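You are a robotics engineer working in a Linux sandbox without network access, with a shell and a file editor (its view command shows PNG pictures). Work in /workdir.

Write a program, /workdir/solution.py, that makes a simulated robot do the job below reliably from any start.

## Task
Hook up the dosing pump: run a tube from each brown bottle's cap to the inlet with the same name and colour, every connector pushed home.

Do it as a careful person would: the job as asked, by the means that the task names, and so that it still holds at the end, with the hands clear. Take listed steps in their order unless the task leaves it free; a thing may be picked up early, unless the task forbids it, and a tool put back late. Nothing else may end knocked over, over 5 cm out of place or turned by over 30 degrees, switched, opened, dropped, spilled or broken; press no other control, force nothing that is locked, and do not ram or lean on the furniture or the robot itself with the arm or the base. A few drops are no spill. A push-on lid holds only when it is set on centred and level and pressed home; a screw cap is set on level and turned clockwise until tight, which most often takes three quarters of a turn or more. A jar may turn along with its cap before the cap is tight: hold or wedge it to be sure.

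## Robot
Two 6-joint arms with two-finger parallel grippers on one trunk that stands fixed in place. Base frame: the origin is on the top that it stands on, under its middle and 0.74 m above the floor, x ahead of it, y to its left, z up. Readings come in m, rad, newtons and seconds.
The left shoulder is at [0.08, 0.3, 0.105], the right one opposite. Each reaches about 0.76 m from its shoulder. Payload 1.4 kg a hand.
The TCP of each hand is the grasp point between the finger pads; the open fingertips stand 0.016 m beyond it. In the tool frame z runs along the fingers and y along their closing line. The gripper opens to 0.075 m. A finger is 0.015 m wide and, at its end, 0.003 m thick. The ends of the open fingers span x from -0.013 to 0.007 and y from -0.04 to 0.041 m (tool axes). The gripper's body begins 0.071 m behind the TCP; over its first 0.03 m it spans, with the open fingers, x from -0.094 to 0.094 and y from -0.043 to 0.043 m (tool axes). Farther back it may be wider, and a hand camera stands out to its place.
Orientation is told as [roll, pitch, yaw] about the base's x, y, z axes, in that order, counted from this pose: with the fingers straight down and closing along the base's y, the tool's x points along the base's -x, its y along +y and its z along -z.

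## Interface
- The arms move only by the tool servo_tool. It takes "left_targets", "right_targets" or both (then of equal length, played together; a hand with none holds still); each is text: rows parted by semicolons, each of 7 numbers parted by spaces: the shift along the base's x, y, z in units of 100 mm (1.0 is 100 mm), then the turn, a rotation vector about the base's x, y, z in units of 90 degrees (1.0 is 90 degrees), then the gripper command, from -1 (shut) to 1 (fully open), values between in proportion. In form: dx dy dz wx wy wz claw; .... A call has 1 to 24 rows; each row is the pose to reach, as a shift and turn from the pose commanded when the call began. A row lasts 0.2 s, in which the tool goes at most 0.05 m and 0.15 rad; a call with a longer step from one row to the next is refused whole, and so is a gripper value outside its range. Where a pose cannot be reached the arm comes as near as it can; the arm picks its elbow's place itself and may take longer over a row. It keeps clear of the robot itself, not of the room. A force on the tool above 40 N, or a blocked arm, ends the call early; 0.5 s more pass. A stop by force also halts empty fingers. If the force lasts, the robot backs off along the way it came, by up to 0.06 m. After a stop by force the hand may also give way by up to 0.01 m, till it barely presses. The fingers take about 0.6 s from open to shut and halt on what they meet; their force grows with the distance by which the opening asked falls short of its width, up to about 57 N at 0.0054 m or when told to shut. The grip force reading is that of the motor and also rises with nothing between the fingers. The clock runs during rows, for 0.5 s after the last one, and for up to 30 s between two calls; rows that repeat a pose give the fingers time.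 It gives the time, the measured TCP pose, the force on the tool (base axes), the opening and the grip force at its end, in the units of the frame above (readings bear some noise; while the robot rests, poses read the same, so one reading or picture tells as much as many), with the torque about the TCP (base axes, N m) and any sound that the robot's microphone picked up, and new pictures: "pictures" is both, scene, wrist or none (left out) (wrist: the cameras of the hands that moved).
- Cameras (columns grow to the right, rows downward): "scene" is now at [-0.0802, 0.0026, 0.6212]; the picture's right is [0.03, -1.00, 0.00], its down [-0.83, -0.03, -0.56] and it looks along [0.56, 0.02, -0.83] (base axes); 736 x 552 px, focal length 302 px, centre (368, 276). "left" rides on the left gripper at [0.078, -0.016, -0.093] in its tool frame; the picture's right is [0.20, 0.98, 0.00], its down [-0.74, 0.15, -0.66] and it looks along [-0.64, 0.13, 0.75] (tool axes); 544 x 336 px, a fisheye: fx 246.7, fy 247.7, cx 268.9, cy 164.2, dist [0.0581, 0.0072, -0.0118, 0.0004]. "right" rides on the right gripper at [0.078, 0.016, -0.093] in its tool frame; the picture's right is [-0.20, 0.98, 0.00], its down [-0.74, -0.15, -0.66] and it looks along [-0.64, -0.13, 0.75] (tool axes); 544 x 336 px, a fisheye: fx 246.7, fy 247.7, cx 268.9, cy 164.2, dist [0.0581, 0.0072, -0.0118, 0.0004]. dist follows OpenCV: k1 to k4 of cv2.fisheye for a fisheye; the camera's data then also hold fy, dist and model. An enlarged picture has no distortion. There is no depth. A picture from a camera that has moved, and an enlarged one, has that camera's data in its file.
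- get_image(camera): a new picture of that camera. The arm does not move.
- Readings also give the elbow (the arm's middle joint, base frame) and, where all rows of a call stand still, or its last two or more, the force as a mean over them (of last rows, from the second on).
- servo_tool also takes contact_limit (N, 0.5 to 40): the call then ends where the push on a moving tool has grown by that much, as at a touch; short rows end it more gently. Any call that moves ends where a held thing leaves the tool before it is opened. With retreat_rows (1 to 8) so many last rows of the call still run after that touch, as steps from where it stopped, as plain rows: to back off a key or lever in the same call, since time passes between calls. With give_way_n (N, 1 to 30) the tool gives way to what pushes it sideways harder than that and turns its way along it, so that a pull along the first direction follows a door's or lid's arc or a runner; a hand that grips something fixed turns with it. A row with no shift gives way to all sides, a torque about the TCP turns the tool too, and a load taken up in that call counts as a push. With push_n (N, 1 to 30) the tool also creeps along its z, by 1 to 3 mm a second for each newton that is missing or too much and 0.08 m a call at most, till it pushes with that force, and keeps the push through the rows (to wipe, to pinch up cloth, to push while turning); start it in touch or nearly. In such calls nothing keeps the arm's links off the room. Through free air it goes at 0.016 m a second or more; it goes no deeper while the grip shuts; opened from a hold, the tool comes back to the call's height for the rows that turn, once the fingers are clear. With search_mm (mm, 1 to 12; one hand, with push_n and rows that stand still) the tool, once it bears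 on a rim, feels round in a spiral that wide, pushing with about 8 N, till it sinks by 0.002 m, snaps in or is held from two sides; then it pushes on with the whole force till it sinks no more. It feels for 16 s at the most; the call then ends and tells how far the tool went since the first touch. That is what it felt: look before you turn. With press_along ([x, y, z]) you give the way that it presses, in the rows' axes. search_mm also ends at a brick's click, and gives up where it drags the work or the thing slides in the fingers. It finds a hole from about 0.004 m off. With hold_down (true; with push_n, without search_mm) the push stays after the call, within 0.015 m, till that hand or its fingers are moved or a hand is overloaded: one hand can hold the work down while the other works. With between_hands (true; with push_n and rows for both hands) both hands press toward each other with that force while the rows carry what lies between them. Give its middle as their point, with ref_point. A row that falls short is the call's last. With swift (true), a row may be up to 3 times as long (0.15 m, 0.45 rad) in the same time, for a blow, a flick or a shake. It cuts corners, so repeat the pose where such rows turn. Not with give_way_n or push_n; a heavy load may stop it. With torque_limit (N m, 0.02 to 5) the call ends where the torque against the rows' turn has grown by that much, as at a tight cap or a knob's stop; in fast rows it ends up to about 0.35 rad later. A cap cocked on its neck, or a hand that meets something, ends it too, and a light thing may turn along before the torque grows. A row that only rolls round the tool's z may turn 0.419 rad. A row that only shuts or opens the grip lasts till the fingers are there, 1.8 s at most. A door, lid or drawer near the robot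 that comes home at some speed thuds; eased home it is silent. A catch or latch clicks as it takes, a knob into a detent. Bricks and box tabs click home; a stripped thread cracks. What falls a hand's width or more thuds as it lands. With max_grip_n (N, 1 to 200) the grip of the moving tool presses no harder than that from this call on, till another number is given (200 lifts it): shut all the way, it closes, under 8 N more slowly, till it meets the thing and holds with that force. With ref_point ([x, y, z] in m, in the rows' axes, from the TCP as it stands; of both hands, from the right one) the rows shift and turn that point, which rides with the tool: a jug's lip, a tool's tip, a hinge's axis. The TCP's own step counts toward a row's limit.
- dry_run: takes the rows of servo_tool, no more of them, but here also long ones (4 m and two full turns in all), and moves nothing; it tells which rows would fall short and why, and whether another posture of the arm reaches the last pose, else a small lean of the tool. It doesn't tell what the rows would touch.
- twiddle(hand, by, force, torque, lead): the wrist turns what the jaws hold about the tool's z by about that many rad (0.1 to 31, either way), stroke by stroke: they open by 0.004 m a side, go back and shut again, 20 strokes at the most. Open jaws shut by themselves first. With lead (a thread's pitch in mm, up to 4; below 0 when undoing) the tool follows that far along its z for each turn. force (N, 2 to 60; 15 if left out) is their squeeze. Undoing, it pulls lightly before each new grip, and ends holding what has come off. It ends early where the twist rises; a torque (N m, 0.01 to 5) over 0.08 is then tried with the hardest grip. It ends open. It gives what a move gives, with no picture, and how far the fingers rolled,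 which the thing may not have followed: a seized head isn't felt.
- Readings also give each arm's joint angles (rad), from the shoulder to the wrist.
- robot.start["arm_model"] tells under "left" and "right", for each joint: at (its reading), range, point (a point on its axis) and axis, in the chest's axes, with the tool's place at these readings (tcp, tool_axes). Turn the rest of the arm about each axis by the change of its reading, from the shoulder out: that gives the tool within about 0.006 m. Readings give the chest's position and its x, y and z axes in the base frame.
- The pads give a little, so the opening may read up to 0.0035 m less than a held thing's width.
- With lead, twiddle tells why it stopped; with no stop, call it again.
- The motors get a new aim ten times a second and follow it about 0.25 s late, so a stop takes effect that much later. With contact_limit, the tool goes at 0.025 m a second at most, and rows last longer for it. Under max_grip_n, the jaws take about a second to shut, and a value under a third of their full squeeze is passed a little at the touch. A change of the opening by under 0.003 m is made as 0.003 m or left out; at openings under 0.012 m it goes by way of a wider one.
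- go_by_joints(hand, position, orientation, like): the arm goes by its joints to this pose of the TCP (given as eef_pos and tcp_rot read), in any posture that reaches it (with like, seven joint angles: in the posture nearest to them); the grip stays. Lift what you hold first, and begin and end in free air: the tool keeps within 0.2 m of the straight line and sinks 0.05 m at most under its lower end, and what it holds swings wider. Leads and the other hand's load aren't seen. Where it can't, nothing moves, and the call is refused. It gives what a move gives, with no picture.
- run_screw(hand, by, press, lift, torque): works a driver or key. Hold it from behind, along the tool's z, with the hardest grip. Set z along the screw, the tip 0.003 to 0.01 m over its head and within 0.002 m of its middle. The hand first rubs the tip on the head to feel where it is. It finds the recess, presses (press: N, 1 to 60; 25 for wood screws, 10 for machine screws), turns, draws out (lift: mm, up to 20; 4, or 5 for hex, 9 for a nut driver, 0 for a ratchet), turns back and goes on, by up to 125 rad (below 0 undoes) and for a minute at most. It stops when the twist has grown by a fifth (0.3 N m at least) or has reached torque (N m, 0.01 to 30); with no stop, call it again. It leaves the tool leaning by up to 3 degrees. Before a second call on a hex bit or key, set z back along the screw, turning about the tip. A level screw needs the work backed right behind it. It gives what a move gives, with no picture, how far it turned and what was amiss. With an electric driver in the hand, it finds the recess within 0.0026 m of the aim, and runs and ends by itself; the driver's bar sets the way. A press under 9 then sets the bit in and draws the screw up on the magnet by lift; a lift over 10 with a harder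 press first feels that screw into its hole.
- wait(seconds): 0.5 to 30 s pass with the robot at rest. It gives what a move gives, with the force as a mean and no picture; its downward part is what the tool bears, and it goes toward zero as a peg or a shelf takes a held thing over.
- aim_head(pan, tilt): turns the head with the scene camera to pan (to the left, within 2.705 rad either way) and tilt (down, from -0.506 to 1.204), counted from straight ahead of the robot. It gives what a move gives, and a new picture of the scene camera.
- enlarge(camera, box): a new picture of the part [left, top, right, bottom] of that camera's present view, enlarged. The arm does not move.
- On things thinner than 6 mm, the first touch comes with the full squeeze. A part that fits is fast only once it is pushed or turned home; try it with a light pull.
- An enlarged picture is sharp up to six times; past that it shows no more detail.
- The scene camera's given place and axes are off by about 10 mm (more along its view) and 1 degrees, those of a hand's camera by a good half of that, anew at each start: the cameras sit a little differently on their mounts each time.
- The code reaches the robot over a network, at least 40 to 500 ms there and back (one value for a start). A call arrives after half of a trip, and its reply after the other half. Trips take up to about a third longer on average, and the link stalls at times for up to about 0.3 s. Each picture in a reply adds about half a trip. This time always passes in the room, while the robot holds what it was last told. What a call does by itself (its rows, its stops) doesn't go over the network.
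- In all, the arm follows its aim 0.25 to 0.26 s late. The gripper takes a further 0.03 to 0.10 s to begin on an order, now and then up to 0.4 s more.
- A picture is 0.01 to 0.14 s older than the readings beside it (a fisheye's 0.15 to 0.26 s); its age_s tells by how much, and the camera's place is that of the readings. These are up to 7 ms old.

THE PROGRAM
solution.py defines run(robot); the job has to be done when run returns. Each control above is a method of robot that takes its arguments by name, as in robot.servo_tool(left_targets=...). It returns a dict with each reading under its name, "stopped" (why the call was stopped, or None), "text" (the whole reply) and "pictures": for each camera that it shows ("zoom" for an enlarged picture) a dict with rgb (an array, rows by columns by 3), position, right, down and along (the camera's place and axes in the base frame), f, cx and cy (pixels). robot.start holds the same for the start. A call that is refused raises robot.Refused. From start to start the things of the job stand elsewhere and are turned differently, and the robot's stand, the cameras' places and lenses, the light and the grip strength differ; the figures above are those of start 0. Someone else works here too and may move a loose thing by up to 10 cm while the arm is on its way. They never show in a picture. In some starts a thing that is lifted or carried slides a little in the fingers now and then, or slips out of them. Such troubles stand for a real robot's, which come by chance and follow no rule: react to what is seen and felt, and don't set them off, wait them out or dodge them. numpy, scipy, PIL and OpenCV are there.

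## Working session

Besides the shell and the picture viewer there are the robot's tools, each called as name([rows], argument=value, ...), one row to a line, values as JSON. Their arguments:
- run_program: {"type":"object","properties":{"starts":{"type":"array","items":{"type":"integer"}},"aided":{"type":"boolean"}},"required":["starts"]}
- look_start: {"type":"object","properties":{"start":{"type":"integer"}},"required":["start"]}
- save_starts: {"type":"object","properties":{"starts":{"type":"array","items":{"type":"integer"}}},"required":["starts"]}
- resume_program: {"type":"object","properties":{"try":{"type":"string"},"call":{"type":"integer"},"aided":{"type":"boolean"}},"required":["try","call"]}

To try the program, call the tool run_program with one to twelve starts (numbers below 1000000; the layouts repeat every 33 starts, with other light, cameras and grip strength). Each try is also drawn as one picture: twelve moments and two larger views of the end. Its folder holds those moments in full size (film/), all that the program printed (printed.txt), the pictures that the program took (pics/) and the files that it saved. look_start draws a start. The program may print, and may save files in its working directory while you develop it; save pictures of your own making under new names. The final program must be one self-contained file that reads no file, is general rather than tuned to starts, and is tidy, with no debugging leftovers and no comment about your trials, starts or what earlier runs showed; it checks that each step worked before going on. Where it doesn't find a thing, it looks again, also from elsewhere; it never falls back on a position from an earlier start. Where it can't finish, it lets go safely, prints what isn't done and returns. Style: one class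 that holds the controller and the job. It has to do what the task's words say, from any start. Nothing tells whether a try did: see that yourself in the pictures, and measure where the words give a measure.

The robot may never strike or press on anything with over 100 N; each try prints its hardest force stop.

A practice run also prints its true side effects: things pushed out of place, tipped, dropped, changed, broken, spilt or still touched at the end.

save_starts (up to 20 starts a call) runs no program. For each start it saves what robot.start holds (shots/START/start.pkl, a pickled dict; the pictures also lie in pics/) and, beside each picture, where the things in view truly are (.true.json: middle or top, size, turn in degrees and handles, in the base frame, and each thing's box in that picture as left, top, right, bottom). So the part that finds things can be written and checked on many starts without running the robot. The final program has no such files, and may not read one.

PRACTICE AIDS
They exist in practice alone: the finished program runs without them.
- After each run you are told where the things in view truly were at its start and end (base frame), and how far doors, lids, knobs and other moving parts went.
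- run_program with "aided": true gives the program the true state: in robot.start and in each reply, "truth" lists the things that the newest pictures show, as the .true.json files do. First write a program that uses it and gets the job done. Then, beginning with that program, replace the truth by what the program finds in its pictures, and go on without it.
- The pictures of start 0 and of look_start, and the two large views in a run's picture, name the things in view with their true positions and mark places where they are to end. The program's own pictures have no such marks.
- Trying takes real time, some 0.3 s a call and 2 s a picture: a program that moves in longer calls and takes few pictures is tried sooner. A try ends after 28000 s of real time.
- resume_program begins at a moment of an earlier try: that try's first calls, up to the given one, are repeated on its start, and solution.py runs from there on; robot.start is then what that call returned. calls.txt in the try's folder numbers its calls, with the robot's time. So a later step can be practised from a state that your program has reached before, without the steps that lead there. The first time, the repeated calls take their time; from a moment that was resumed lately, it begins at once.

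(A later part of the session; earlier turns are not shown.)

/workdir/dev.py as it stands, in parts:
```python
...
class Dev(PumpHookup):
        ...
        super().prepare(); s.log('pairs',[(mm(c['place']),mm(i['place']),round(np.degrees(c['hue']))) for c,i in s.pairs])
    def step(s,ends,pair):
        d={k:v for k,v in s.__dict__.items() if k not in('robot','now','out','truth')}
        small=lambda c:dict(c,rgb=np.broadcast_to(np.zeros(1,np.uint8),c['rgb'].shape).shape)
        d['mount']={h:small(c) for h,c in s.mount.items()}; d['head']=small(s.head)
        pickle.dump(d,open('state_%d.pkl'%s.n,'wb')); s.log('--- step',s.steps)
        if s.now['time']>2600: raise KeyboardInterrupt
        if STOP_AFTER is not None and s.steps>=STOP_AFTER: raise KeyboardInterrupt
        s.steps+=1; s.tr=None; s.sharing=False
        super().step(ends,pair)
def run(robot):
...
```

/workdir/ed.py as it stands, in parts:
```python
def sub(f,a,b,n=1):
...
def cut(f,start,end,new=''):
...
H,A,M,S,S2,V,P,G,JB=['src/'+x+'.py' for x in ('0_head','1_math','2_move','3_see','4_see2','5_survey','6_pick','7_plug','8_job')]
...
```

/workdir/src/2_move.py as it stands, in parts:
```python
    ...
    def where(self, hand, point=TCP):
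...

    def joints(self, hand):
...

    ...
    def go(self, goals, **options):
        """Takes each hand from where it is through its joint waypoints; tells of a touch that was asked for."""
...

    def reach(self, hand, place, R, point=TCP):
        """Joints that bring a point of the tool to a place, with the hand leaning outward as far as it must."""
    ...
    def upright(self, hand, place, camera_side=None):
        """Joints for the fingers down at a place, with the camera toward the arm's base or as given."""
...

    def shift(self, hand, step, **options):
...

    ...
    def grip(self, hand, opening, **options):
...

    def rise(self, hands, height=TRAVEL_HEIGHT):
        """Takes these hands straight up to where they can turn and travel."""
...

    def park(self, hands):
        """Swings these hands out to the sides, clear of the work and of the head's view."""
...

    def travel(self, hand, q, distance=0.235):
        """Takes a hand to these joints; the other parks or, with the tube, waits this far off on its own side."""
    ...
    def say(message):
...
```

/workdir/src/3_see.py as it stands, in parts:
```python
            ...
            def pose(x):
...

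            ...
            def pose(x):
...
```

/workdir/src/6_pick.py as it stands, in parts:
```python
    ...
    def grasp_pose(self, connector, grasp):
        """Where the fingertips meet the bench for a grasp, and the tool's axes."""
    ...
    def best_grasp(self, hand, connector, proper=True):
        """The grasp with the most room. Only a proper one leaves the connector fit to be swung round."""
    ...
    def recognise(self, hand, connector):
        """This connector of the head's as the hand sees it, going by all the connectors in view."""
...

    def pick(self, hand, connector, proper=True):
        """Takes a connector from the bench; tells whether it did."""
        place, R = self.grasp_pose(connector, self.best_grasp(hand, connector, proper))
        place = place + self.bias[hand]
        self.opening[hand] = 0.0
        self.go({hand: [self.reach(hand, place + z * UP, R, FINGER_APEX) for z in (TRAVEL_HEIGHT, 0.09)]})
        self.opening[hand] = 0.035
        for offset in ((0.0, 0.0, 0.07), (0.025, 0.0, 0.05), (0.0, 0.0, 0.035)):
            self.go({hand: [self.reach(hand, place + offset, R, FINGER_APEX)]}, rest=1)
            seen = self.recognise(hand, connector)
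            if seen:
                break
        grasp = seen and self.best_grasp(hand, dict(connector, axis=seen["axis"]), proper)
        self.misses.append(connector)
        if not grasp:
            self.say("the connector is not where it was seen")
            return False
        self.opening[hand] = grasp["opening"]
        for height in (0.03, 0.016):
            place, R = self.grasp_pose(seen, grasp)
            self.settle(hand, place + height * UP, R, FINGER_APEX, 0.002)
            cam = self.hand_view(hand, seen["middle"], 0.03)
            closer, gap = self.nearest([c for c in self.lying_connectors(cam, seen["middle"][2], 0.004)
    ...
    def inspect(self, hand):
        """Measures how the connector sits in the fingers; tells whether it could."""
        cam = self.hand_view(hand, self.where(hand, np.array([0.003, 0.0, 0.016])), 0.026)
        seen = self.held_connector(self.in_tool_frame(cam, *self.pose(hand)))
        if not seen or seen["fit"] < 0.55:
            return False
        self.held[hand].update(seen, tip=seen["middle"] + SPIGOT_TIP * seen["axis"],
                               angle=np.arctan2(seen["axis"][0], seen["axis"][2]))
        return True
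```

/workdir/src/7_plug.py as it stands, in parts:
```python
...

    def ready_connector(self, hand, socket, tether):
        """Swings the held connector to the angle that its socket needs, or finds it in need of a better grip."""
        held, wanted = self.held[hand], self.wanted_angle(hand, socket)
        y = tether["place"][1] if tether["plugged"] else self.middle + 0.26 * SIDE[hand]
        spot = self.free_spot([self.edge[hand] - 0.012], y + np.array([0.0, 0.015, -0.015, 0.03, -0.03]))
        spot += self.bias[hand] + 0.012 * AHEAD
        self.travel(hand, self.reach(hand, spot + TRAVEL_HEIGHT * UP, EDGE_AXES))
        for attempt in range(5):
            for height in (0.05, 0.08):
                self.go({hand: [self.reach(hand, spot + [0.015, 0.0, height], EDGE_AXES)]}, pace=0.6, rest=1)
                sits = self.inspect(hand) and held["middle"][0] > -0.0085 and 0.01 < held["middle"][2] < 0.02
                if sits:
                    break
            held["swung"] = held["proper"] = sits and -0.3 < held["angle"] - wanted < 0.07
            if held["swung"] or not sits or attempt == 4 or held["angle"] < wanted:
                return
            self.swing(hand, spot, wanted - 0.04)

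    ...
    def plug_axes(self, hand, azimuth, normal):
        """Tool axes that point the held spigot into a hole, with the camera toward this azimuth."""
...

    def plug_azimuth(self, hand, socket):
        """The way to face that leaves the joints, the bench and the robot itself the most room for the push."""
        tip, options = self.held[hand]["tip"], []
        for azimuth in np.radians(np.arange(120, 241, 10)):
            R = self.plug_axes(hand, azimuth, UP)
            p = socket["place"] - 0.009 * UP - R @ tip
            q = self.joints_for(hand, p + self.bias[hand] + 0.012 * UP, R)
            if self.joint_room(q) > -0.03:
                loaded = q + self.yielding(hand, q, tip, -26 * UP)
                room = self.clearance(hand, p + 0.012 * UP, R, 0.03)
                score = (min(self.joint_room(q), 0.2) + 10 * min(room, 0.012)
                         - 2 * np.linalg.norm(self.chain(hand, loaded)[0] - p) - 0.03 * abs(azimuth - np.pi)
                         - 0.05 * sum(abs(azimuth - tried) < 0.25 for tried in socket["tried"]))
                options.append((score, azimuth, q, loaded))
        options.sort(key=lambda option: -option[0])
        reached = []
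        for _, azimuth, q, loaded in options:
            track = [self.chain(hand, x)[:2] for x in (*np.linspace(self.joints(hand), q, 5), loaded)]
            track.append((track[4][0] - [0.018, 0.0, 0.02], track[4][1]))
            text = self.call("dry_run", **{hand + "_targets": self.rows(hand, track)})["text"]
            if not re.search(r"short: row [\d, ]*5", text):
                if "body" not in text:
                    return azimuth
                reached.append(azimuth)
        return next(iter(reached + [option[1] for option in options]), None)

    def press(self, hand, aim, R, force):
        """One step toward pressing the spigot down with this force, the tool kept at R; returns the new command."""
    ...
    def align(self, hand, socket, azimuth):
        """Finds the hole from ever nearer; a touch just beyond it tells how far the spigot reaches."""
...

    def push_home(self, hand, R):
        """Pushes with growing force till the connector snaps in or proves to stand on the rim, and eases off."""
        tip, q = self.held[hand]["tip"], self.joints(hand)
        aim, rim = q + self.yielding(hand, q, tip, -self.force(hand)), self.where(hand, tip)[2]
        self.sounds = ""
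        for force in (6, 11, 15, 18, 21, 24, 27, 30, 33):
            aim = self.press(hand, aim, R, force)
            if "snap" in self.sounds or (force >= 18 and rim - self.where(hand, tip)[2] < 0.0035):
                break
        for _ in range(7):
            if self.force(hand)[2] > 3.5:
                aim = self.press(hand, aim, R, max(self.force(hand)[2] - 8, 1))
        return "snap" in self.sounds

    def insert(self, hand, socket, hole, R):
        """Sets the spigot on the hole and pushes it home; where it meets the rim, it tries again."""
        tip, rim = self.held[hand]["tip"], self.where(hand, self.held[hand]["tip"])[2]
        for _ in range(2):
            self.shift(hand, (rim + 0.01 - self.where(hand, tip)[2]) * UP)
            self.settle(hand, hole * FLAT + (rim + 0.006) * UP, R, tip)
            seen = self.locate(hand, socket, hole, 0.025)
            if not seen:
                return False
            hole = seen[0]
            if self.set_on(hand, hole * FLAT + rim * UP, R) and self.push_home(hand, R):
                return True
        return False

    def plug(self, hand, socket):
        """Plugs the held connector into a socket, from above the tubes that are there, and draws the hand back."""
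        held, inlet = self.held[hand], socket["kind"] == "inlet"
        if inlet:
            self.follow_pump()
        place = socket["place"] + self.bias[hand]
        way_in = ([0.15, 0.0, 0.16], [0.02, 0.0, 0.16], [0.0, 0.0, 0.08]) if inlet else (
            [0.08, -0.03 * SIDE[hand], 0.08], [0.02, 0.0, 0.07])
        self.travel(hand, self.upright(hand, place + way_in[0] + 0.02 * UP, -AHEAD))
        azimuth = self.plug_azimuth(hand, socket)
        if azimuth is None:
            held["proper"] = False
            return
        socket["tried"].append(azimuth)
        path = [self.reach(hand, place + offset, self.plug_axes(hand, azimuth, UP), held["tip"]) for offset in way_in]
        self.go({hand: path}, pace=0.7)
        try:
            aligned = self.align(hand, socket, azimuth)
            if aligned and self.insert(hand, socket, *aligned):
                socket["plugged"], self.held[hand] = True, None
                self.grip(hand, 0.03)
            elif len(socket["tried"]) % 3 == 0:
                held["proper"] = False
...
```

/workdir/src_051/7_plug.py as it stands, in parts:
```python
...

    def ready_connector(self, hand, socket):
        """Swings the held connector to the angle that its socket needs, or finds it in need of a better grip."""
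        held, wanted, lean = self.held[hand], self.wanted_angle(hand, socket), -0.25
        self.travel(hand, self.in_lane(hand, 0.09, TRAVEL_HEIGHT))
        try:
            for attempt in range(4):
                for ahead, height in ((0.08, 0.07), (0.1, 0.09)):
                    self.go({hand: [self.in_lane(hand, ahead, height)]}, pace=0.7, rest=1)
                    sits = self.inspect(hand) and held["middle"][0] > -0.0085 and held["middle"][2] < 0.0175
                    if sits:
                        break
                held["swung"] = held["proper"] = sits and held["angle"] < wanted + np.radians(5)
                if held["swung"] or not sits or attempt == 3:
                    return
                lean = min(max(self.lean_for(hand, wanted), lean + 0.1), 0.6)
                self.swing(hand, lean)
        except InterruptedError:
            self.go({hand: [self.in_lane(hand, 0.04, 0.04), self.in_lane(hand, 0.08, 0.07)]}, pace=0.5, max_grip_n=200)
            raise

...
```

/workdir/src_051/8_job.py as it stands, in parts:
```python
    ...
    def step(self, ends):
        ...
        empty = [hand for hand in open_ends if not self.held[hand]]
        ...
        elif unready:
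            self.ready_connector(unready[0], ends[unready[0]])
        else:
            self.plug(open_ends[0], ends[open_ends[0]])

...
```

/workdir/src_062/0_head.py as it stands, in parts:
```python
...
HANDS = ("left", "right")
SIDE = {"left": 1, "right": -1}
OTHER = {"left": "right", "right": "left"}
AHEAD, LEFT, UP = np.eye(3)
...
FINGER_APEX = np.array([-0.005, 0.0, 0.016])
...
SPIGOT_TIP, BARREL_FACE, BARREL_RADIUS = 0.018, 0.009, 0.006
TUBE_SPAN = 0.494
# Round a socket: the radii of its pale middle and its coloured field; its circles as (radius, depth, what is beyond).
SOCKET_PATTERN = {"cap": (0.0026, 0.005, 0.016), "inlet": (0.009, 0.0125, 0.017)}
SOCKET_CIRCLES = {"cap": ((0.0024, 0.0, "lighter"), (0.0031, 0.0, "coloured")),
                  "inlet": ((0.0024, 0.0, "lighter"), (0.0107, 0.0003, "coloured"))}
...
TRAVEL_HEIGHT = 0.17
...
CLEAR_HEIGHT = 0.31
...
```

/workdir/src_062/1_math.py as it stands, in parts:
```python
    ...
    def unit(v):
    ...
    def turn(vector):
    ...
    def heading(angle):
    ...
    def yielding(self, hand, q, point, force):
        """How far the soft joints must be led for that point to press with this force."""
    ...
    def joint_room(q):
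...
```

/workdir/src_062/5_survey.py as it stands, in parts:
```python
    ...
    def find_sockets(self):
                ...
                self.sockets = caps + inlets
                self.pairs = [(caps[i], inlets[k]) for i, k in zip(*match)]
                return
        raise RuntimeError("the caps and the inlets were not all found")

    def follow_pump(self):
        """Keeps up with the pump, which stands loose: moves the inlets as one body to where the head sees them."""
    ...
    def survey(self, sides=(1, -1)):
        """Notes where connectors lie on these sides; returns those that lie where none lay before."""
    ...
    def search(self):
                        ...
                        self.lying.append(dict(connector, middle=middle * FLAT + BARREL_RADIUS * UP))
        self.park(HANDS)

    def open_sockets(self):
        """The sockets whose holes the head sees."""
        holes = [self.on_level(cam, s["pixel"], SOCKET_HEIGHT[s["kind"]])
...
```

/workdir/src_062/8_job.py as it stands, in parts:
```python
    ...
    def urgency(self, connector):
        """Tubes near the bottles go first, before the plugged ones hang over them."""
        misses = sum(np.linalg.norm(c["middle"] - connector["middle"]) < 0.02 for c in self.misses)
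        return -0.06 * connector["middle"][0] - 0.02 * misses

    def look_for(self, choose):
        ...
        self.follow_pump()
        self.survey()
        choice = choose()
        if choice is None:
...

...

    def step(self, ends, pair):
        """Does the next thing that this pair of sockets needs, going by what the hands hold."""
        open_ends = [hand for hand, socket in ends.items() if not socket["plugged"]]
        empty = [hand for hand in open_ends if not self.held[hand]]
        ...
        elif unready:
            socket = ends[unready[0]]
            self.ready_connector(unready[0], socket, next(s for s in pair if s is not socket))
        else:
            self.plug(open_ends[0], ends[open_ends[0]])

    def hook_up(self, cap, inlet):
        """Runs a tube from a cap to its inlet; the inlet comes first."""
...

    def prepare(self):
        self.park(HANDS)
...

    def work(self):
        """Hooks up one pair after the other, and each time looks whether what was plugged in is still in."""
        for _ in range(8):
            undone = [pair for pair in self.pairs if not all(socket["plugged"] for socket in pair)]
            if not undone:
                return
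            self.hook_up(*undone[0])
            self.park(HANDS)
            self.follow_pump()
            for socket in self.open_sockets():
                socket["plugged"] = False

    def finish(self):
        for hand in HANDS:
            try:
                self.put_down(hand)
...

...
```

```bash
cd /workdir && python3 - <<'EOF'
from ed import *
sub(S2,'''or seen["fit"] < 0.55''','''or seen["fit"] < 0.65''') if 'or seen["fit"] < 0.55' in open(S2).read() else sub(P,'''or seen["fit"] < 0.55''','''or seen["fit"] < 0.65''')
sub(H,'''TUBE_SPAN = 0.494
''','''TUBE_SPAN = 0.494
# Where the tube of a swung connector leaves the hand, and how far from there it reaches without a pull.
TUBE_EXIT, TUBE_LEASH = np.array([-0.095, 0.0, -0.065]), 0.3
''')
sub(G,'''    def plug_azimuth(self, hand, socket):
        """The way to face that leaves the joints, the bench and the robot itself the most room for the push."""''',
'''    def plug_azimuth(self, hand, socket):
        """The way to face that leaves the joints, the tube and what stands around the most room for the push."""''')
sub(G,'''                score = (min(self.joint_room(q), 0.2) + 10 * min(room, 0.012)
''','''                stretch = np.linalg.norm(p + R @ TUBE_EXIT + 0.03 * UP - socket["mate"]["place"]) - TUBE_LEASH
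                score = (min(self.joint_room(q), 0.2) + 10 * min(room, 0.012)
                         - 2.5 * max(stretch, 0.0) * socket["mate"]["plugged"]
''')
sub(V,'''                self.pairs = [(caps[i], inlets[k]) for i, k in zip(*match)]
''','''                self.pairs = [(caps[i], inlets[k]) for i, k in zip(*match)]
                for cap, inlet in self.pairs:
                    cap["mate"], inlet["mate"] = inlet, cap
''')
sub(G,'''    def ready_connector(self, hand, socket, tether):''','''    def ready_connector(self, hand, socket):''')
sub(G,'''        y = tether["place"][1] if tether["plugged"] else''','''        y = socket["mate"]["place"][1] if socket["mate"]["plugged"] else''')
cut(G,'''    def push_home(self, hand, R):''','''    def insert(self''','''    def push_home(self, hand, R):
        """Pushes with growing force, rocking a connector that jams, and eases off; tells whether it has gone in."""
        tip, q = self.held[hand]["tip"], self.joints(hand)
        aim, rim = q + self.yielding(hand, q, tip, -self.force(hand)), self.where(hand, tip)[2]
        pushes = [(force, R) for force in (6, 11, 15, 18, 21, 24, 27)]
        pushes += [(24, self.turn(0.08 * way) @ R) for way in np.repeat([AHEAD, -AHEAD, LEFT, -LEFT], 2, 0)]
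        self.sounds = ""
        for force, axes in pushes + [(30, R), (33, R)]:
            aim = self.press(hand, aim, axes, force)
            if "snap" in self.sounds or (force == 18 and rim - self.where(hand, tip)[2] < 0.0035):
                break
        axes = self.pose(hand)[1]
        for _ in range(7):
            if self.force(hand)[2] > 3.5:
                aim = self.press(hand, aim, axes, max(self.force(hand)[2] - 8, 1))
        stuck = "snap" not in self.sounds and rim - self.where(hand, tip)[2] > 0.005
        if stuck:
            self.say("a connector has gone in without a snap and may not be home")
        return stuck or "snap" in self.sounds

''')
cut(G,'''    def plug(self, hand, socket):''','''        azimuth = self.plug_azimuth''','''    def plug(self, hand, socket):
        """Plugs the held connector into a socket, from above the tubes that are there, and draws the hand back."""
        held, inlet, side = self.held[hand], socket["kind"] == "inlet", SIDE[hand]
        if inlet:
            self.follow_pump()
            outset, camera_side = [0.15, 0.0, 0.18], -AHEAD
            way_in, way_out = ([0.15, 0.0, 0.16], [0.02, 0.0, 0.16], [0.0, 0.0, 0.08]), ()
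        else:
            outset, camera_side = [0.06, -0.02 * side, 0.085], self.heading(np.pi - 0.8 * side)
            way_in, way_out = ([0.015, 0.0, 0.055],), ([0.02, 0.0, 0.07], [0.08, -0.03 * side, 0.08])
        place = socket["place"] + self.bias[hand]
        self.travel(hand, self.upright(hand, place + outset, camera_side))
''')
s=open(G).read(); i=s.index('        path = [self.reach(hand, place + offset, self.plug_axes'); 
open(G,'w').write(s[:i]+'''        R = self.plug_axes(hand, azimuth, UP)
        way_in, way_out = ([self.reach(hand, place + step, R, held["tip"]) for step in way] for way in (way_in, way_out))
        self.go({hand: way_in}, pace=0.7)
        try:
            aligned = self.align(hand, socket, azimuth)
            if aligned and self.insert(hand, socket, *aligned):
                socket["plugged"], self.held[hand] = True, None
                self.grip(hand, 0.03)
            elif len(socket["tried"]) % 3 == 0:
                held["proper"] = False
        finally:
            self.shift(hand, 0.025 * UP, pace=0.4)
            self.go({hand: way_in[::-1] if self.held[hand] else way_out}, pace=0.7)
            if not self.held[hand]:
                self.rise([hand], CLEAR_HEIGHT)
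''')
cut(P,'''    def pick(self, hand, connector, proper=True):''','''        self.misses.append(connector)
        if not grasp:''','''    def approach(self, hand, connector, proper):
        """Comes down over a connector till the hand sees it; if it lies another way, the hand rises to turn."""
        for _ in range(2):
            grasp = self.best_grasp(hand, connector, proper)
            if not grasp:
                break
            place, R = self.grasp_pose(connector, grasp)
            place = place + self.bias[hand]
            self.opening[hand] = 0.0
            self.go({hand: [self.reach(hand, place + z * UP, R, FINGER_APEX) for z in (TRAVEL_HEIGHT, 0.09)]})
            self.opening[hand] = 0.035
            for offset in ((0.0, 0.0, 0.07), (0.025, 0.0, 0.05), (0.0, 0.0, 0.035)):
                self.go({hand: [self.reach(hand, place + offset, R, FINGER_APEX)]}, rest=1)
                seen = self.recognise(hand, connector)
                if seen:
                    break
            if not seen or seen["axis"] @ connector["axis"] > 0.85:
                return seen
            connector["axis"] = seen["axis"]
            self.rise([hand])
        return None

    def pick(self, hand, connector, proper=True):
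        """Takes a connector from the bench; tells whether it did."""
        seen = self.approach(hand, connector, proper)
        grasp = seen and self.best_grasp(hand, dict(connector, axis=seen["axis"]), proper)
''')
sub(JB,'''        """Tubes near the bottles go first, before the plugged ones hang over them."""''','''        """Ends in plain view and near the bottles go first, before the plugged tubes hang over them."""''')
sub(JB,'''        return -0.06 * connector["middle"][0] - 0.02 * misses''','''        return 0.03 * min(connector["fit"], 0.8) - 0.06 * connector["middle"][0] - 0.02 * misses''')
sub(JB,'''        self.park(HANDS)
        self.follow_pump()
        self.survey()
''','''        self.survey()
''')
cut(JB,'''    def step(self, ends, pair):''','''        open_ends =''','''    def step(self, cap, inlet):
        """Does the next thing that this pair of sockets needs, going by what the hands hold; the inlet comes first."""
        cap_hand = "left" if cap["place"][1] > inlet["place"][1] else "right"
        ends = {cap_hand: inlet} if cap["plugged"] else {OTHER[cap_hand]: inlet, cap_hand: cap}
''')
sub(JB,'''            socket = ends[unready[0]]
            self.ready_connector(unready[0], socket, next(s for s in pair if s is not socket))
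''','''            self.ready_connector(unready[0], ends[unready[0]])
''')
cut(JB,'''    def hook_up(self, cap, inlet):''','''    def prepare(self):''','''    def review(self):
        """Looks where the pump stands and whether what was plugged in is still in."""
        self.park(HANDS)
        self.follow_pump()
        for socket in self.open_sockets():
            socket["plugged"] = False

''')
cut(JB,'''    def work(self):''','''    def finish(self):''','''    def work(self):
        """Hooks up one pair after the other; a pair with one end plugged in goes first."""
        for _ in range(100):
            try:
                if not any(self.held.values()):
                    self.review()
                undone = [(cap, inlet) for cap, inlet in self.pairs if not (cap["plugged"] and inlet["plugged"])]
                if not undone:
                    return
                self.step(*max(undone, key=lambda pair: any(socket["plugged"] for socket in pair)))
            except InterruptedError as mishap:
                self.say(str(mishap))
        raise RuntimeError("too many attempts have failed")

''')
sub(D,'def step(s,ends,pair):','def step(s,*a):')
sub(D,'super().step(ends,pair)','super().step(*a)')
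EOF
cat > xj.py <<'EOF'

# misjudge the connector's sideways tilt, to try the rocking
_in=Dev.inspect
def bad(s,hand):
    r=_in(s,hand); h=s.held[hand]
    if r and h['angle']<0.6 and 'align' in [x.name for x in traceback.extract_stack()]:
        h['axis']=s.unit(h['axis']+[0,0.11*SIDE[hand],0])
    return r
Dev.inspect=bad
EOF
python3 mk.py extra=xj.py stop=12; grep -n "fit" src/6_pick.py src/5_survey.py | grep -n "0\.[0-9]"
```

```text
built 1508
3:src/6_pick.py:22:                         "apex": -BARREL_RADIUS * UP - (PICK_OFFSET * (AHEAD + self.heading(yaw)) if fit else 0.0),
4:src/6_pick.py:23:                         "way": way, "proper": fit, "opening": 0.02 + 0.015 * abs(yaw)}
5:src/6_pick.py:31:                if room > (0.003 if fit else -0.001):
6:src/6_pick.py:33:                                        - 0.05 * abs(roll) - (0.0 if fit else 0.02)))
7:src/6_pick.py:39:        seen = [c for c in self.lying_connectors(self.hand_view(hand, guess, 0.06), guess[2], 0.005) if c["fit"] > 0.5]
9:src/6_pick.py:47:        return min((c for c in seen if self.nearest([c], guess)[1] < 0.03), key=misfit, default=None)
10:src/6_pick.py:85:                                        if c["fit"] > 0.6 and c["axis"] @ seen["axis"] > 0.8], seen["middle"])
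11:src/6_pick.py:184:        if not seen or seen["fit"] < 0.65:
12:src/5_survey.py:75:                if (connector["fit"] > 0.4 and np.linalg.norm(plugs - pixel, axis=1).min() > 0.035 * cam["f"]
13:src/5_survey.py:78:        moved = [c for c in seen if self.nearest(kept, c["middle"])[1] > 0.008 and c["fit"] > 0.5]
14:src/5_survey.py:92:                    if connector["fit"] > 0.6 and middle[2] < 0.02 and self.nearest(self.lying, middle)[1] > 0.025:
```

run_program(starts=[59,56], aided=true)

```text
start 59: the program ran to its end; ended at 631 s after 459 calls; force stops 0; side effects: none; picture: runs/067_start59/film.png
truly, at the start (base frame, m): feed tube middle [0.367, -0.023, 0.003]; tube connector middle [0.326, -0.266, 0.006], turned -10.0 degrees; tube connector middle [0.41, 0.221, 0.006], turned 170.0 degrees; feed tube middle [0.249, -0.022, 0.003]; tube connector middle [0.266, -0.268, 0.006], turned 5.0 degrees; feed tube middle [0.331, 0.093, 0.003]; tube connector middle [0.3, -0.152, 0.006], turned -2.0 degrees; tube connector middle [0.368, 0.337, 0.006], turned 171.0 degrees; feed tube middle [0.268, 0.038, 0.003]; tube connector middle [0.302, -0.207, 0.006], turned 17.0 degrees; tube connector middle [0.258, 0.284, 0.006], turned -179.0 degrees; catch bottle middle [0.3, -0.383, 0.046], turned 90.0 degrees; catch bottle middle [0.3, -0.467, 0.046], turned 90.0 degrees; marine feed bottle middle [0.175, 0.295, 0.055], turned 90.0 degrees; violet feed bottle middle [0.175, 0.215, 0.055], turned 90.0 degrees; black divider middle [0.395, 0.525, 0.03], turned 90.0 degrees
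truly, at the end (base frame, m): feed tube middle [0.368, -0.022, 0.003]; tube connector middle [0.326, -0.266, 0.006], turned -11.0 degrees; tube connector middle [0.41, 0.221, 0.006], turned 170.0 degrees; feed tube middle [0.26, -0.059, 0.1]; tube connector middle [0.175, -0.115, 0.113], turned -80.0 degrees; tube connector middle [0.191, -0.022, 0.087], turned -59.0 degrees; feed tube middle [0.336, 0.093, 0.003]; tube connector middle [0.332, -0.154, 0.006], turned 9.0 degrees; tube connector middle [0.368, 0.337, 0.006], turned 171.0 degrees; feed tube middle [0.262, 0.114, 0.167]; tube connector middle [0.189, 0.026, 0.087], turned -79.0 degrees; tube connector middle [0.176, 0.215, 0.113], turned -86.0 degrees; scent card middle [0.275, 0.525, 0.033], turned 90.0 degrees; yellow divider middle [0.305, 0.525, 0.03], turned 90.0 degrees; yellow divider middle [0.335, 0.525, 0.03], turned 90.0 degrees; catch bottle middle [0.3, -0.467, 0.046], turned 90.0 degrees
stopped early

start 56: the program ran to its end; ended at 680 s after 479 calls; force stops 0; side effects: feed tube a on the floor; feed tube b on the floor; feed tube b is still touched; feed tube is still touched; picture: runs/067_start56/film.png
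truly, at the start (base frame, m): feed tube middle [0.263, -0.021, 0.003]; tube connector middle [0.296, -0.266, 0.006], turned 6.0 degrees; tube connector middle [0.224, 0.223, 0.006], turned -175.0 degrees; feed tube middle [0.369, -0.038, 0.003]; tube connector middle [0.418, -0.28, 0.006], turned 11.0 degrees; tube connector middle [0.307, 0.2, 0.006], turned -161.0 degrees; feed tube middle [0.327, 0.065, 0.003]; tube connector middle [0.311, -0.181, 0.006], turned -4.0 degrees; tube connector middle [0.342, 0.312, 0.006], turned 177.0 degrees; feed tube middle [0.258, 0.086, 0.004]; tube connector middle [0.256, -0.161, 0.006], turned 0.0 degrees; tube connector middle [0.262, 0.333, 0.006], turned -178.0 degrees; catch bottle middle [0.3, -0.383, 0.046], turned 90.0 degrees; catch bottle middle [0.3, -0.467, 0.046], turned 90.0 degrees; marine feed bottle middle [0.175, 0.295, 0.055], turned 90.0 degrees; violet feed bottle middle [0.175, 0.215, 0.055], turned 90.0 degrees
truly, at the end (base frame, m): feed tube middle [0.301, 0.086, 0.177]; tube connector middle [0.143, 0.02, 0.087], turned -46.0 degrees; tube connector middle [0.374, 0.242, 0.14], turned -157.0 degrees; feed tube middle [0.473, 0.444, -0.737]; tube connector middle [0.652, 0.463, -0.734], turned 82.0 degrees; feed tube middle [0.327, 0.066, 0.003]; tube connector middle [0.311, -0.18, 0.006], turned -5.0 degrees; tube connector middle [0.342, 0.312, 0.006], turned 176.0 degrees; feed tube middle [0.247, -0.075, 0.136]; tube connector middle [0.176, -0.115, 0.113], turned -67.0 degrees; tube connector middle [0.144, -0.029, 0.087], turned -61.0 degrees; violet feed bottle middle [0.175, 0.215, 0.055], turned 90.0 degrees; marine feed bottle middle [0.175, 0.295, 0.055], turned 90.0 degrees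; dosing pump middle [0.148, 0.046, 0.039], turned 92.0 degrees; amber feed bottle middle [0.175, -0.115, 0.055], turned 90.0 degrees; black divider middle [0.365, 0.525, 0.03], turned 90.0 degrees
stopped early
```

```bash
cd /workdir && ls runs | tail -5 && python3 sm.py 067 1300 | sed -e 's/ inlet/ i/g; s/ cap/ c/g; s/left/L/g; s/right/R/g; s/ push OK//g' | cut -c1-1200; wc src/*
```

```text
064_start56
065_start56
066_start56
067_start56
067_start59
067_start56 t=680 Pl lay Pr 66° Sl 21° 65° Sr 14° [l i az190 21° push short@201x3 OK]207 [r c az180 14°]252 Pr lay Pl 62° Sr 22° heard:thud,@332 60° Sl 13° [r i az170 23° push short@383x13 push short@411x13 FAIL]@430 [r i az200 23°]476

067_start59 t=630 Pr lay Pl 58° Sl 26° 57° Sr 21° [l i az190 26° push short@217 OK]221 [r c az170 21°]262 Pr lay Pl 58° Sr 21° 59° Sl 8° [r i az170 21°]412 [l c az160 8° F@430]451

   96   629  4690 src/0_head.py
   75   457  3447 src/1_math.py
  162   961  8366 src/2_move.py
  242  1523 13147 src/3_see.py
   62   443  3677 src/4_see2.py
  175  1241 10847 src/5_survey.py
  189  1205 10786 src/6_pick.py
  240  1635 13710 src/7_plug.py
  126   568  5681 src/8_job.py
 1367  8662 74351 total
```

```bash
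cd /workdir && cat src/0_head.py src/1_math.py src/2_move.py
```

```text
"""Hooks up the dosing pump: one tube from each bottle's cap to the inlet of the same colour.

Each hand takes one end of a tube, swings the connector round in its fingers against a bottle rack
until the spigot points along the fingers, and pushes it into its socket until it snaps.
"""
import re
from itertools import combinations

import cv2
import numpy as np
from scipy import ndimage
from scipy.optimize import least_squares, linear_sum_assignment
from scipy.signal import fftconvolve
from scipy.spatial import ConvexHull
from scipy.spatial.transform import Rotation

HANDS = ("left", "right")
SIDE = {"left": 1, "right": -1}
OTHER = {"left": "right", "right": "left"}
AHEAD, LEFT, UP = np.eye(3)
FLAT = np.array([1.0, 1.0, 0.0])
TCP = np.zeros(3)
FINGERS_DOWN = np.diag([-1.0, 1.0, -1.0])

# The arm: base yaw, shoulder, elbow, wrist pitch, wrist swing, roll.
SHOULDER = (0.02, 0.105)
UPPER_ARM, FOREARM, FOREARM_BEND, WRIST = 0.2641, 0.2522, 0.2402, 0.074
TCP_OFFSET = np.array([0.044, 0.0, 0.1663])
JOINT_LOW = np.array([-2.583, -1.536, 0.55, -1.536, -1.536, -2.059])
JOINT_HIGH = np.array([2.583, 2.059, 3.054, 1.536, 1.536, 2.059])
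JOINT_MARGIN = 0.05
JOINT_STIFFNESS = np.array([78.0, 78.0, 75.0, 9.0, 9.0, 5.0])

# The hand in its tool frame; its shape as balls (x, y, z, radius), for a finger with y from its pad.
FULL_OPENING = 0.075
FINGER_APEX = np.array([-0.005, 0.0, 0.016])
FINGER_CORNER = np.array([0.007, 0.0, 0.016])
FINGER_BALLS = np.array([(-0.003, 0.0, 0.012, 0.004), (0.004, 0.003, 0.0, 0.004), (0.002, 0.005, -0.015, 0.006),
                         (0.0, 0.008, -0.032, 0.008), (-0.002, 0.013, -0.05, 0.011), (-0.016, 0.003, 0.0, 0.004),
                         (-0.03, 0.005, -0.016, 0.006), (-0.046, 0.008, -0.035, 0.008),
                         (-0.066, 0.011, -0.052, 0.01), (-0.084, 0.013, -0.06, 0.011)])
BODY_BALLS = np.array([(x, y, -0.076, 0.013) for x in (-0.082, -0.056, -0.03, -0.003) for y in (-0.031, 0.031)]
                      + [(-0.044, 0.0, z, 0.031) for z in (-0.1, -0.13, -0.16)] + [(-0.082, 0.0, -0.097, 0.014)])
CAMERA_BALLS = np.array([(0.086, 0.018, -0.103, 0.019)] + [(x, 0.14 * x + 0.006, -0.112, 0.009)
                                                           for x in (0.0, 0.02, 0.04, 0.06)])

# A connector as (place along its axis, radius): spigot, barrel with taper, sleeve.
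CONNECTOR = (((0.018, 0.00143), (0.017, 0.00193), (0.009, 0.00193)),
             ((0.009, 0.00594), (-0.008, 0.00594), (-0.011, 0.0032)),
             ((-0.011, 0.0032), (-0.018, 0.0028)))
SPIGOT_TIP, BARREL_FACE, BARREL_RADIUS = 0.018, 0.009, 0.006
TUBE_SPAN = 0.494
# Where the tube of a swung connector leaves the hand, and how far from there it reaches without a pull.
TUBE_EXIT, TUBE_LEASH = np.array([-0.095, 0.0, -0.065]), 0.3
# Round a socket: the radii of its pale middle and its coloured field; its circles as (radius, depth, what is beyond).
SOCKET_PATTERN = {"cap": (0.0026, 0.005, 0.016), "inlet": (0.009, 0.0125, 0.017)}
SOCKET_CIRCLES = {"cap": ((0.0024, 0.0, "lighter"), (0.0031, 0.0, "coloured")),
                  "inlet": ((0.0024, 0.0, "lighter"), (0.0107, 0.0003, "coloured"))}
SOCKET_HEIGHT = {"cap": 0.104, "inlet": 0.078}
RACK_HALF_DEPTH = 0.043

# The angle between the fingers and the spigot when a connector is taken from the table.
PICK_ANGLE = np.radians(62)
# Below this height a hand that turns or travels could get its camera under a plugged tube.
TRAVEL_HEIGHT = 0.17
# From this height on the fingers are clear of a tube that they have just plugged in.
CLEAR_HEIGHT = 0.31
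PICK_OFFSET, SWING_RADIUS, SWING_DEPTH, EDGE_STEP = 0.003, 0.024, 0.0065, 0.005
LOOSE_GRIP, FULL_GRIP = 1, 200
EDGE_AXES = Rotation.from_rotvec(-0.44 * LEFT).as_matrix() @ FINGERS_DOWN


class PumpHookup:
    """The controller of both arms and the job that they do.

    A mishap that a later step can make good raises InterruptedError; RuntimeError ends the job.
    """

    def __init__(self, robot):
        self.robot = robot
        self.now = robot.start
        self.sounds = ""
        self.opening = dict.fromkeys(HANDS, FULL_OPENING)
        self.held = dict.fromkeys(HANDS)
        self.lens = {hand: np.zeros(3) for hand in HANDS}
        self.bias = {hand: np.zeros(3) for hand in HANDS}
        self.mount = {hand: self.in_tool_frame(self.camera_of(robot.start["pictures"][hand]), *self.pose(hand))
                      for hand in HANDS}
        self.head = None
        self.sockets, self.pairs, self.obstacles = [], [], []
        self.lying, self.spare, self.misses = [], [], []
        self.edge = {}
        self.lost_at = {hand: self.where(hand) for hand in HANDS}
        self.row = 0.0
        self.middle = 0.0

    # ---------------------------------------------------------------- geometry

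    @staticmethod
    def unit(v):
        return np.asarray(v, float) / np.linalg.norm(v)

    @staticmethod
    def turn(vector):
        return Rotation.from_rotvec(vector).as_matrix()

    @staticmethod
    def turn_of(R):
        return Rotation.from_matrix(R).as_rotvec()

    @staticmethod
    def heading(angle):
        return np.array([np.cos(angle), np.sin(angle), 0.0])

    @staticmethod
    def grip_axes(axis, camera_side, angle):
        """Tool axes that hold a spigot along `axis`, at `angle` from the fingers."""
        z = np.cos(angle) * axis - np.sin(angle) * camera_side
        x = np.sin(angle) * axis + np.cos(angle) * camera_side
        return np.c_[x, np.cross(z, x), z]

    @staticmethod
    def arm_base(hand):
        return np.array([0.06, 0.3 * SIDE[hand], 0.0])

    def joints_for(self, hand, p, R):
        """Closed-form inverse kinematics; where the pose is out of reach, the elbow comes out straight."""
        w = p - R @ TCP_OFFSET - self.arm_base(hand)
        yaw = np.arctan2(w[1], w[0])
        out, left = self.heading(yaw), self.heading(yaw + np.pi / 2)
        x, z = R[:, 0], R[:, 2]
        pitch = np.arctan2(-z[2], z @ out)
        under = -np.sin(pitch) * out - np.cos(pitch) * UP
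        roll = np.arctan2(x @ np.cross(z, under), x @ under)
        a = w @ out - WRIST * np.cos(pitch) - SHOULDER[0]
        b = w[2] + WRIST * np.sin(pitch) - SHOULDER[1]
        d = np.clip(np.hypot(a, b), 0.02, UPPER_ARM + FOREARM - 1e-6)
        shoulder = np.arctan2(a, b) - np.arccos((UPPER_ARM**2 + d * d - FOREARM**2) / (2 * UPPER_ARM * d))
        elbow = np.pi + FOREARM_BEND - np.arccos((UPPER_ARM**2 + FOREARM**2 - d * d) / (2 * UPPER_ARM * FOREARM))
        wrist = (pitch - shoulder - elbow + 1.5 * np.pi) % (2 * np.pi) - np.pi
        return np.array([yaw, shoulder, elbow, wrist, np.arcsin(np.clip(z @ left, -1, 1)), roll])

    def chain(self, hand, q):
        """The TCP's pose and each joint's place and axis."""
        out, left = self.heading(q[0]), self.heading(q[0] + np.pi / 2)
        pitches = np.cumsum([q[1] - np.pi / 2, q[2] - FOREARM_BEND, q[3] + FOREARM_BEND, np.pi / 2])
        upper, fore, link, under = (np.cos(a) * out - np.sin(a) * UP for a in pitches)
        base = self.arm_base(hand)
        shoulder = base + SHOULDER[0] * out + SHOULDER[1] * UP
        elbow = shoulder + UPPER_ARM * upper
        pitch_joint = elbow + FOREARM * fore
        wrist = pitch_joint + WRIST * link
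        z = np.cos(q[4]) * link + np.sin(q[4]) * left
        x = np.cos(q[5]) * under + np.sin(q[5]) * np.cross(z, under)
        R = np.c_[x, np.cross(z, x), z]
        places = np.array([base, shoulder, elbow, pitch_joint, wrist, wrist])
        return wrist + R @ TCP_OFFSET, R, places, np.array([UP, left, left, left, -under, z])

    def jacobian(self, hand, q, point):
        """Motion of a point that is given in the tool frame, per joint."""
        p, R, places, axes = self.chain(hand, q)
        return np.vstack([np.cross(axes, p + R @ point - places).T, axes.T])

    def yielding(self, hand, q, point, force):
        """How far the soft joints must be led for that point to press with this force."""
        return self.jacobian(hand, q, point)[:3].T @ force / JOINT_STIFFNESS

    @staticmethod
    def joint_room(q):
        return min((q - JOINT_LOW).min(), (JOINT_HIGH - q).min())

    # ---------------------------------------------------------------- moving

    def call(self, control, **arguments):
        reply = getattr(self.robot, control)(**arguments)
        if "left_eef_pos" in reply:
            self.now = reply
        self.sounds += " ".join(line for line in reply["text"].splitlines() if line.startswith("heard"))
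        return reply

    def pose(self, hand):
        R = Rotation.from_euler("xyz", self.now[hand + "_tcp_rot"]).as_matrix() @ FINGERS_DOWN
        return np.array(self.now[hand + "_eef_pos"]), R

    def where(self, hand, point=TCP):
        p, R = self.pose(hand)
        return p + R @ point

    def joints(self, hand):
        return self.joints_for(hand, *self.pose(hand))

    def force(self, hand):
        return np.array(self.now[hand + "_wrist_force"])

    def rows(self, hand, track):
        """The poses of a track as rows, counted from its first pose."""
        p0, R0 = track[0]
        claw = 2 * self.opening[hand] / FULL_OPENING - 1
        rows = (np.r_[(p - p0) * 10, self.turn_of(R @ R0.T) / (np.pi / 2), claw] for p, R in track[1:])
        return ";".join(" ".join(f"{x:.5f}" for x in row) for row in rows)

    def play(self, paths, pace=1.0, rest=0, **options):
        """Runs through joint waypoints; each path begins where its arm's command stands. Tells why it stopped."""
        self.check_holds(paths, "")
        tracks = {hand: [self.chain(hand, path[0])[:2]] for hand, path in paths.items()}
        for leg in range(max(map(len, paths.values())) - 1):
            ends = {hand: (path[min(leg, len(path) - 1)], path[min(leg + 1, len(path) - 1)])
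                    for hand, path in paths.items()}
            count = 1
            for hand, (a, b) in ends.items():
                for q in np.linspace(a, b, 5):
                    speed = self.jacobian(hand, q, TCP) @ (b - a) / pace
                    count = max(count, np.linalg.norm(speed[:3]) / 0.04, np.linalg.norm(speed[3:]) / 0.12)
            for hand, (a, b) in ends.items():
                tracks[hand] += [self.chain(hand, q)[:2] for q in np.linspace(a, b, int(np.ceil(count)) + 1)[1:]]
        for track in tracks.values():
            track += track[-1:] * rest
        for first in range(0, min(map(len, tracks.values())) - 1, 24):
            rows = {hand + "_targets": self.rows(hand, track[first:first + 25]) for hand, track in tracks.items()}
            stopped = self.call("servo_tool", **rows, **options)["stopped"]
            self.check_holds(paths, stopped or "")
            if stopped:
                return stopped
        return None

    def has_barrel(self, hand):
        return 0.008 < self.now[hand + "_width"] < 0.0128

    def check_holds(self, hands, stopped):
        """Opens a hand whose connector is gone, so that it does not drag the tube along."""
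        for hand in hands:
            if self.held[hand] and (f"{hand} hand): the held thing left" in stopped or not self.has_barrel(hand)):
                self.held[hand], self.lost_at[hand] = None, self.where(hand)
                self.grip(hand, 0.03, max_grip_n=FULL_GRIP)
                raise InterruptedError(f"the {hand} hand has lost its connector")

    def go(self, goals, **options):
        """Takes each hand from where it is through its joint waypoints; tells of a touch that was asked for."""
        stopped = self.play({hand: [self.joints(hand), *path] for hand, path in goals.items()}, **options)
        if stopped and "contact_limit" not in options:
            raise InterruptedError(stopped)
        return bool(stopped)

    def reach(self, hand, place, R, point=TCP):
        """Joints that bring a point of the tool to a place, with the hand leaning outward as far as it must."""
        across = self.unit(np.cross(place - self.arm_base(hand), UP))
        for lean in np.arange(0, 1.9, 0.02):
            leaned = self.turn(lean * across) @ R
            q = self.joints_for(hand, place - leaned @ point, leaned)
            if q[3] < JOINT_HIGH[3] - JOINT_MARGIN and q[2] > JOINT_LOW[2] + JOINT_MARGIN:
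                return np.clip(q, JOINT_LOW + JOINT_MARGIN, JOINT_HIGH - JOINT_MARGIN)
        raise InterruptedError(f"the {hand} hand cannot reach {place.round(2)}")

    def upright(self, hand, place, camera_side=None):
        """Joints for the fingers down at a place, with the camera toward the arm's base or as given."""
        if camera_side is None:
            camera_side = self.unit((self.arm_base(hand) - place) * FLAT)
        return self.reach(hand, place, self.grip_axes(-UP, camera_side, 0.0))

    def shift(self, hand, step, **options):
        p, R = self.pose(hand)
        return self.go({hand: [self.reach(hand, p + step * part, R) for part in (0.5, 1.0)]}, **options)

    def settle(self, hand, place, R, point=TCP, tolerance=0.001):
        """Goes to a pose and makes up for what the soft joints leave out; the height matters less."""
        for _ in range(8):
            self.go({hand: [self.reach(hand, place, R, point)]}, pace=0.5, rest=1)
            if np.linalg.norm(self.force(hand)) > 8:
                raise InterruptedError(f"something is in the {hand} hand's way")
            if np.linalg.norm((self.where(hand, point) - place) * [1, 1, 0.3]) < tolerance:
                break

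    def bear_down(self, hand, place, R, point):
        """Lowers a point of the tool toward a place till it bears lightly on something; tells whether it does."""
        for _ in range(10):
            self.go({hand: [self.reach(hand, place, R, point)]}, pace=0.08, contact_limit=3)
            height = self.where(hand, point)[2]
            self.shift(hand, -0.006 * UP, pace=0.5, rest=1)
            if height - self.where(hand, point)[2] < 0.001 or self.force(hand)[2] > 5.5:
                return True
            if self.where(hand, point)[2] < place[2] + 0.002:
                break
        return False

    def grip(self, hand, opening, **options):
        self.opening[hand] = opening
        self.go({hand: []}, rest=3, **options)

    def rise(self, hands, height=TRAVEL_HEIGHT):
        """Takes these hands straight up to where they can turn and travel."""
        low = {hand: self.pose(hand) for hand in hands if self.where(hand)[2] < height - 0.025}
        if low:
            self.go({hand: [self.reach(hand, p + UP * (height - p[2]) * part, R) for part in (0.2, 0.6, 1.0)]
                     for hand, (p, R) in low.items()}, pace=0.7)

    def park(self, hands):
        """Swings these hands out to the sides, clear of the work and of the head's view."""
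        self.rise(hands)
        goals = {hand: [np.array([0.9 * SIDE[hand], -0.1, 1.5, 1.0, 0.0, 0.0])] for hand in hands}
        if any(np.abs(goals[hand][0] - self.joints(hand)).max() > 0.1 for hand in hands):
            self.go(goals)

    def travel(self, hand, q, distance=0.235):
        """Takes a hand to these joints; the other parks or, with the tube, waits this far off on its own side."""
        other, goals = OTHER[hand], {hand: [q]}
        self.rise(HANDS)
        if self.held[other]:
            y = self.chain(hand, q)[0][1] + distance * SIDE[other]
            goals[other] = [self.upright(other, np.array([self.row + 0.19, y, TRAVEL_HEIGHT - 0.01]),
                                         self.heading(1.6 * SIDE[other]))]
        else:
            self.park([other])
        self.go(goals, pace=0.7)

    def clearance(self, hand, p, R, opening):
        """The least distance between the hand and what stands on the bench."""
        finger = FINGER_BALLS + [0, opening / 2, 0, 0]
        balls = np.vstack([finger, finger * [1, -1, 1, 1], BODY_BALLS, CAMERA_BALLS * [1, -SIDE[hand], 1, 1]])
        return (self.distance_to_obstacles(p + balls[:, :3] @ R.T) - balls[:, 3]).min()

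    def distance_to_obstacles(self, points):
        distances = []
        for middle, along, half, radius, top in self.obstacles:
            local = np.abs((points - middle) @ np.c_[along, np.cross(UP, along)]) - half
            aside = np.linalg.norm(np.maximum(local, 0), axis=1) + np.minimum(local.max(1), 0) - radius
            gaps = np.c_[aside, points[:, 2] - top]
            distances.append(np.linalg.norm(np.maximum(gaps, 0), axis=1) + np.minimum(gaps.max(1), 0))
        return np.min(distances, 0)

    @staticmethod
    def say(message):
        print(message)
```

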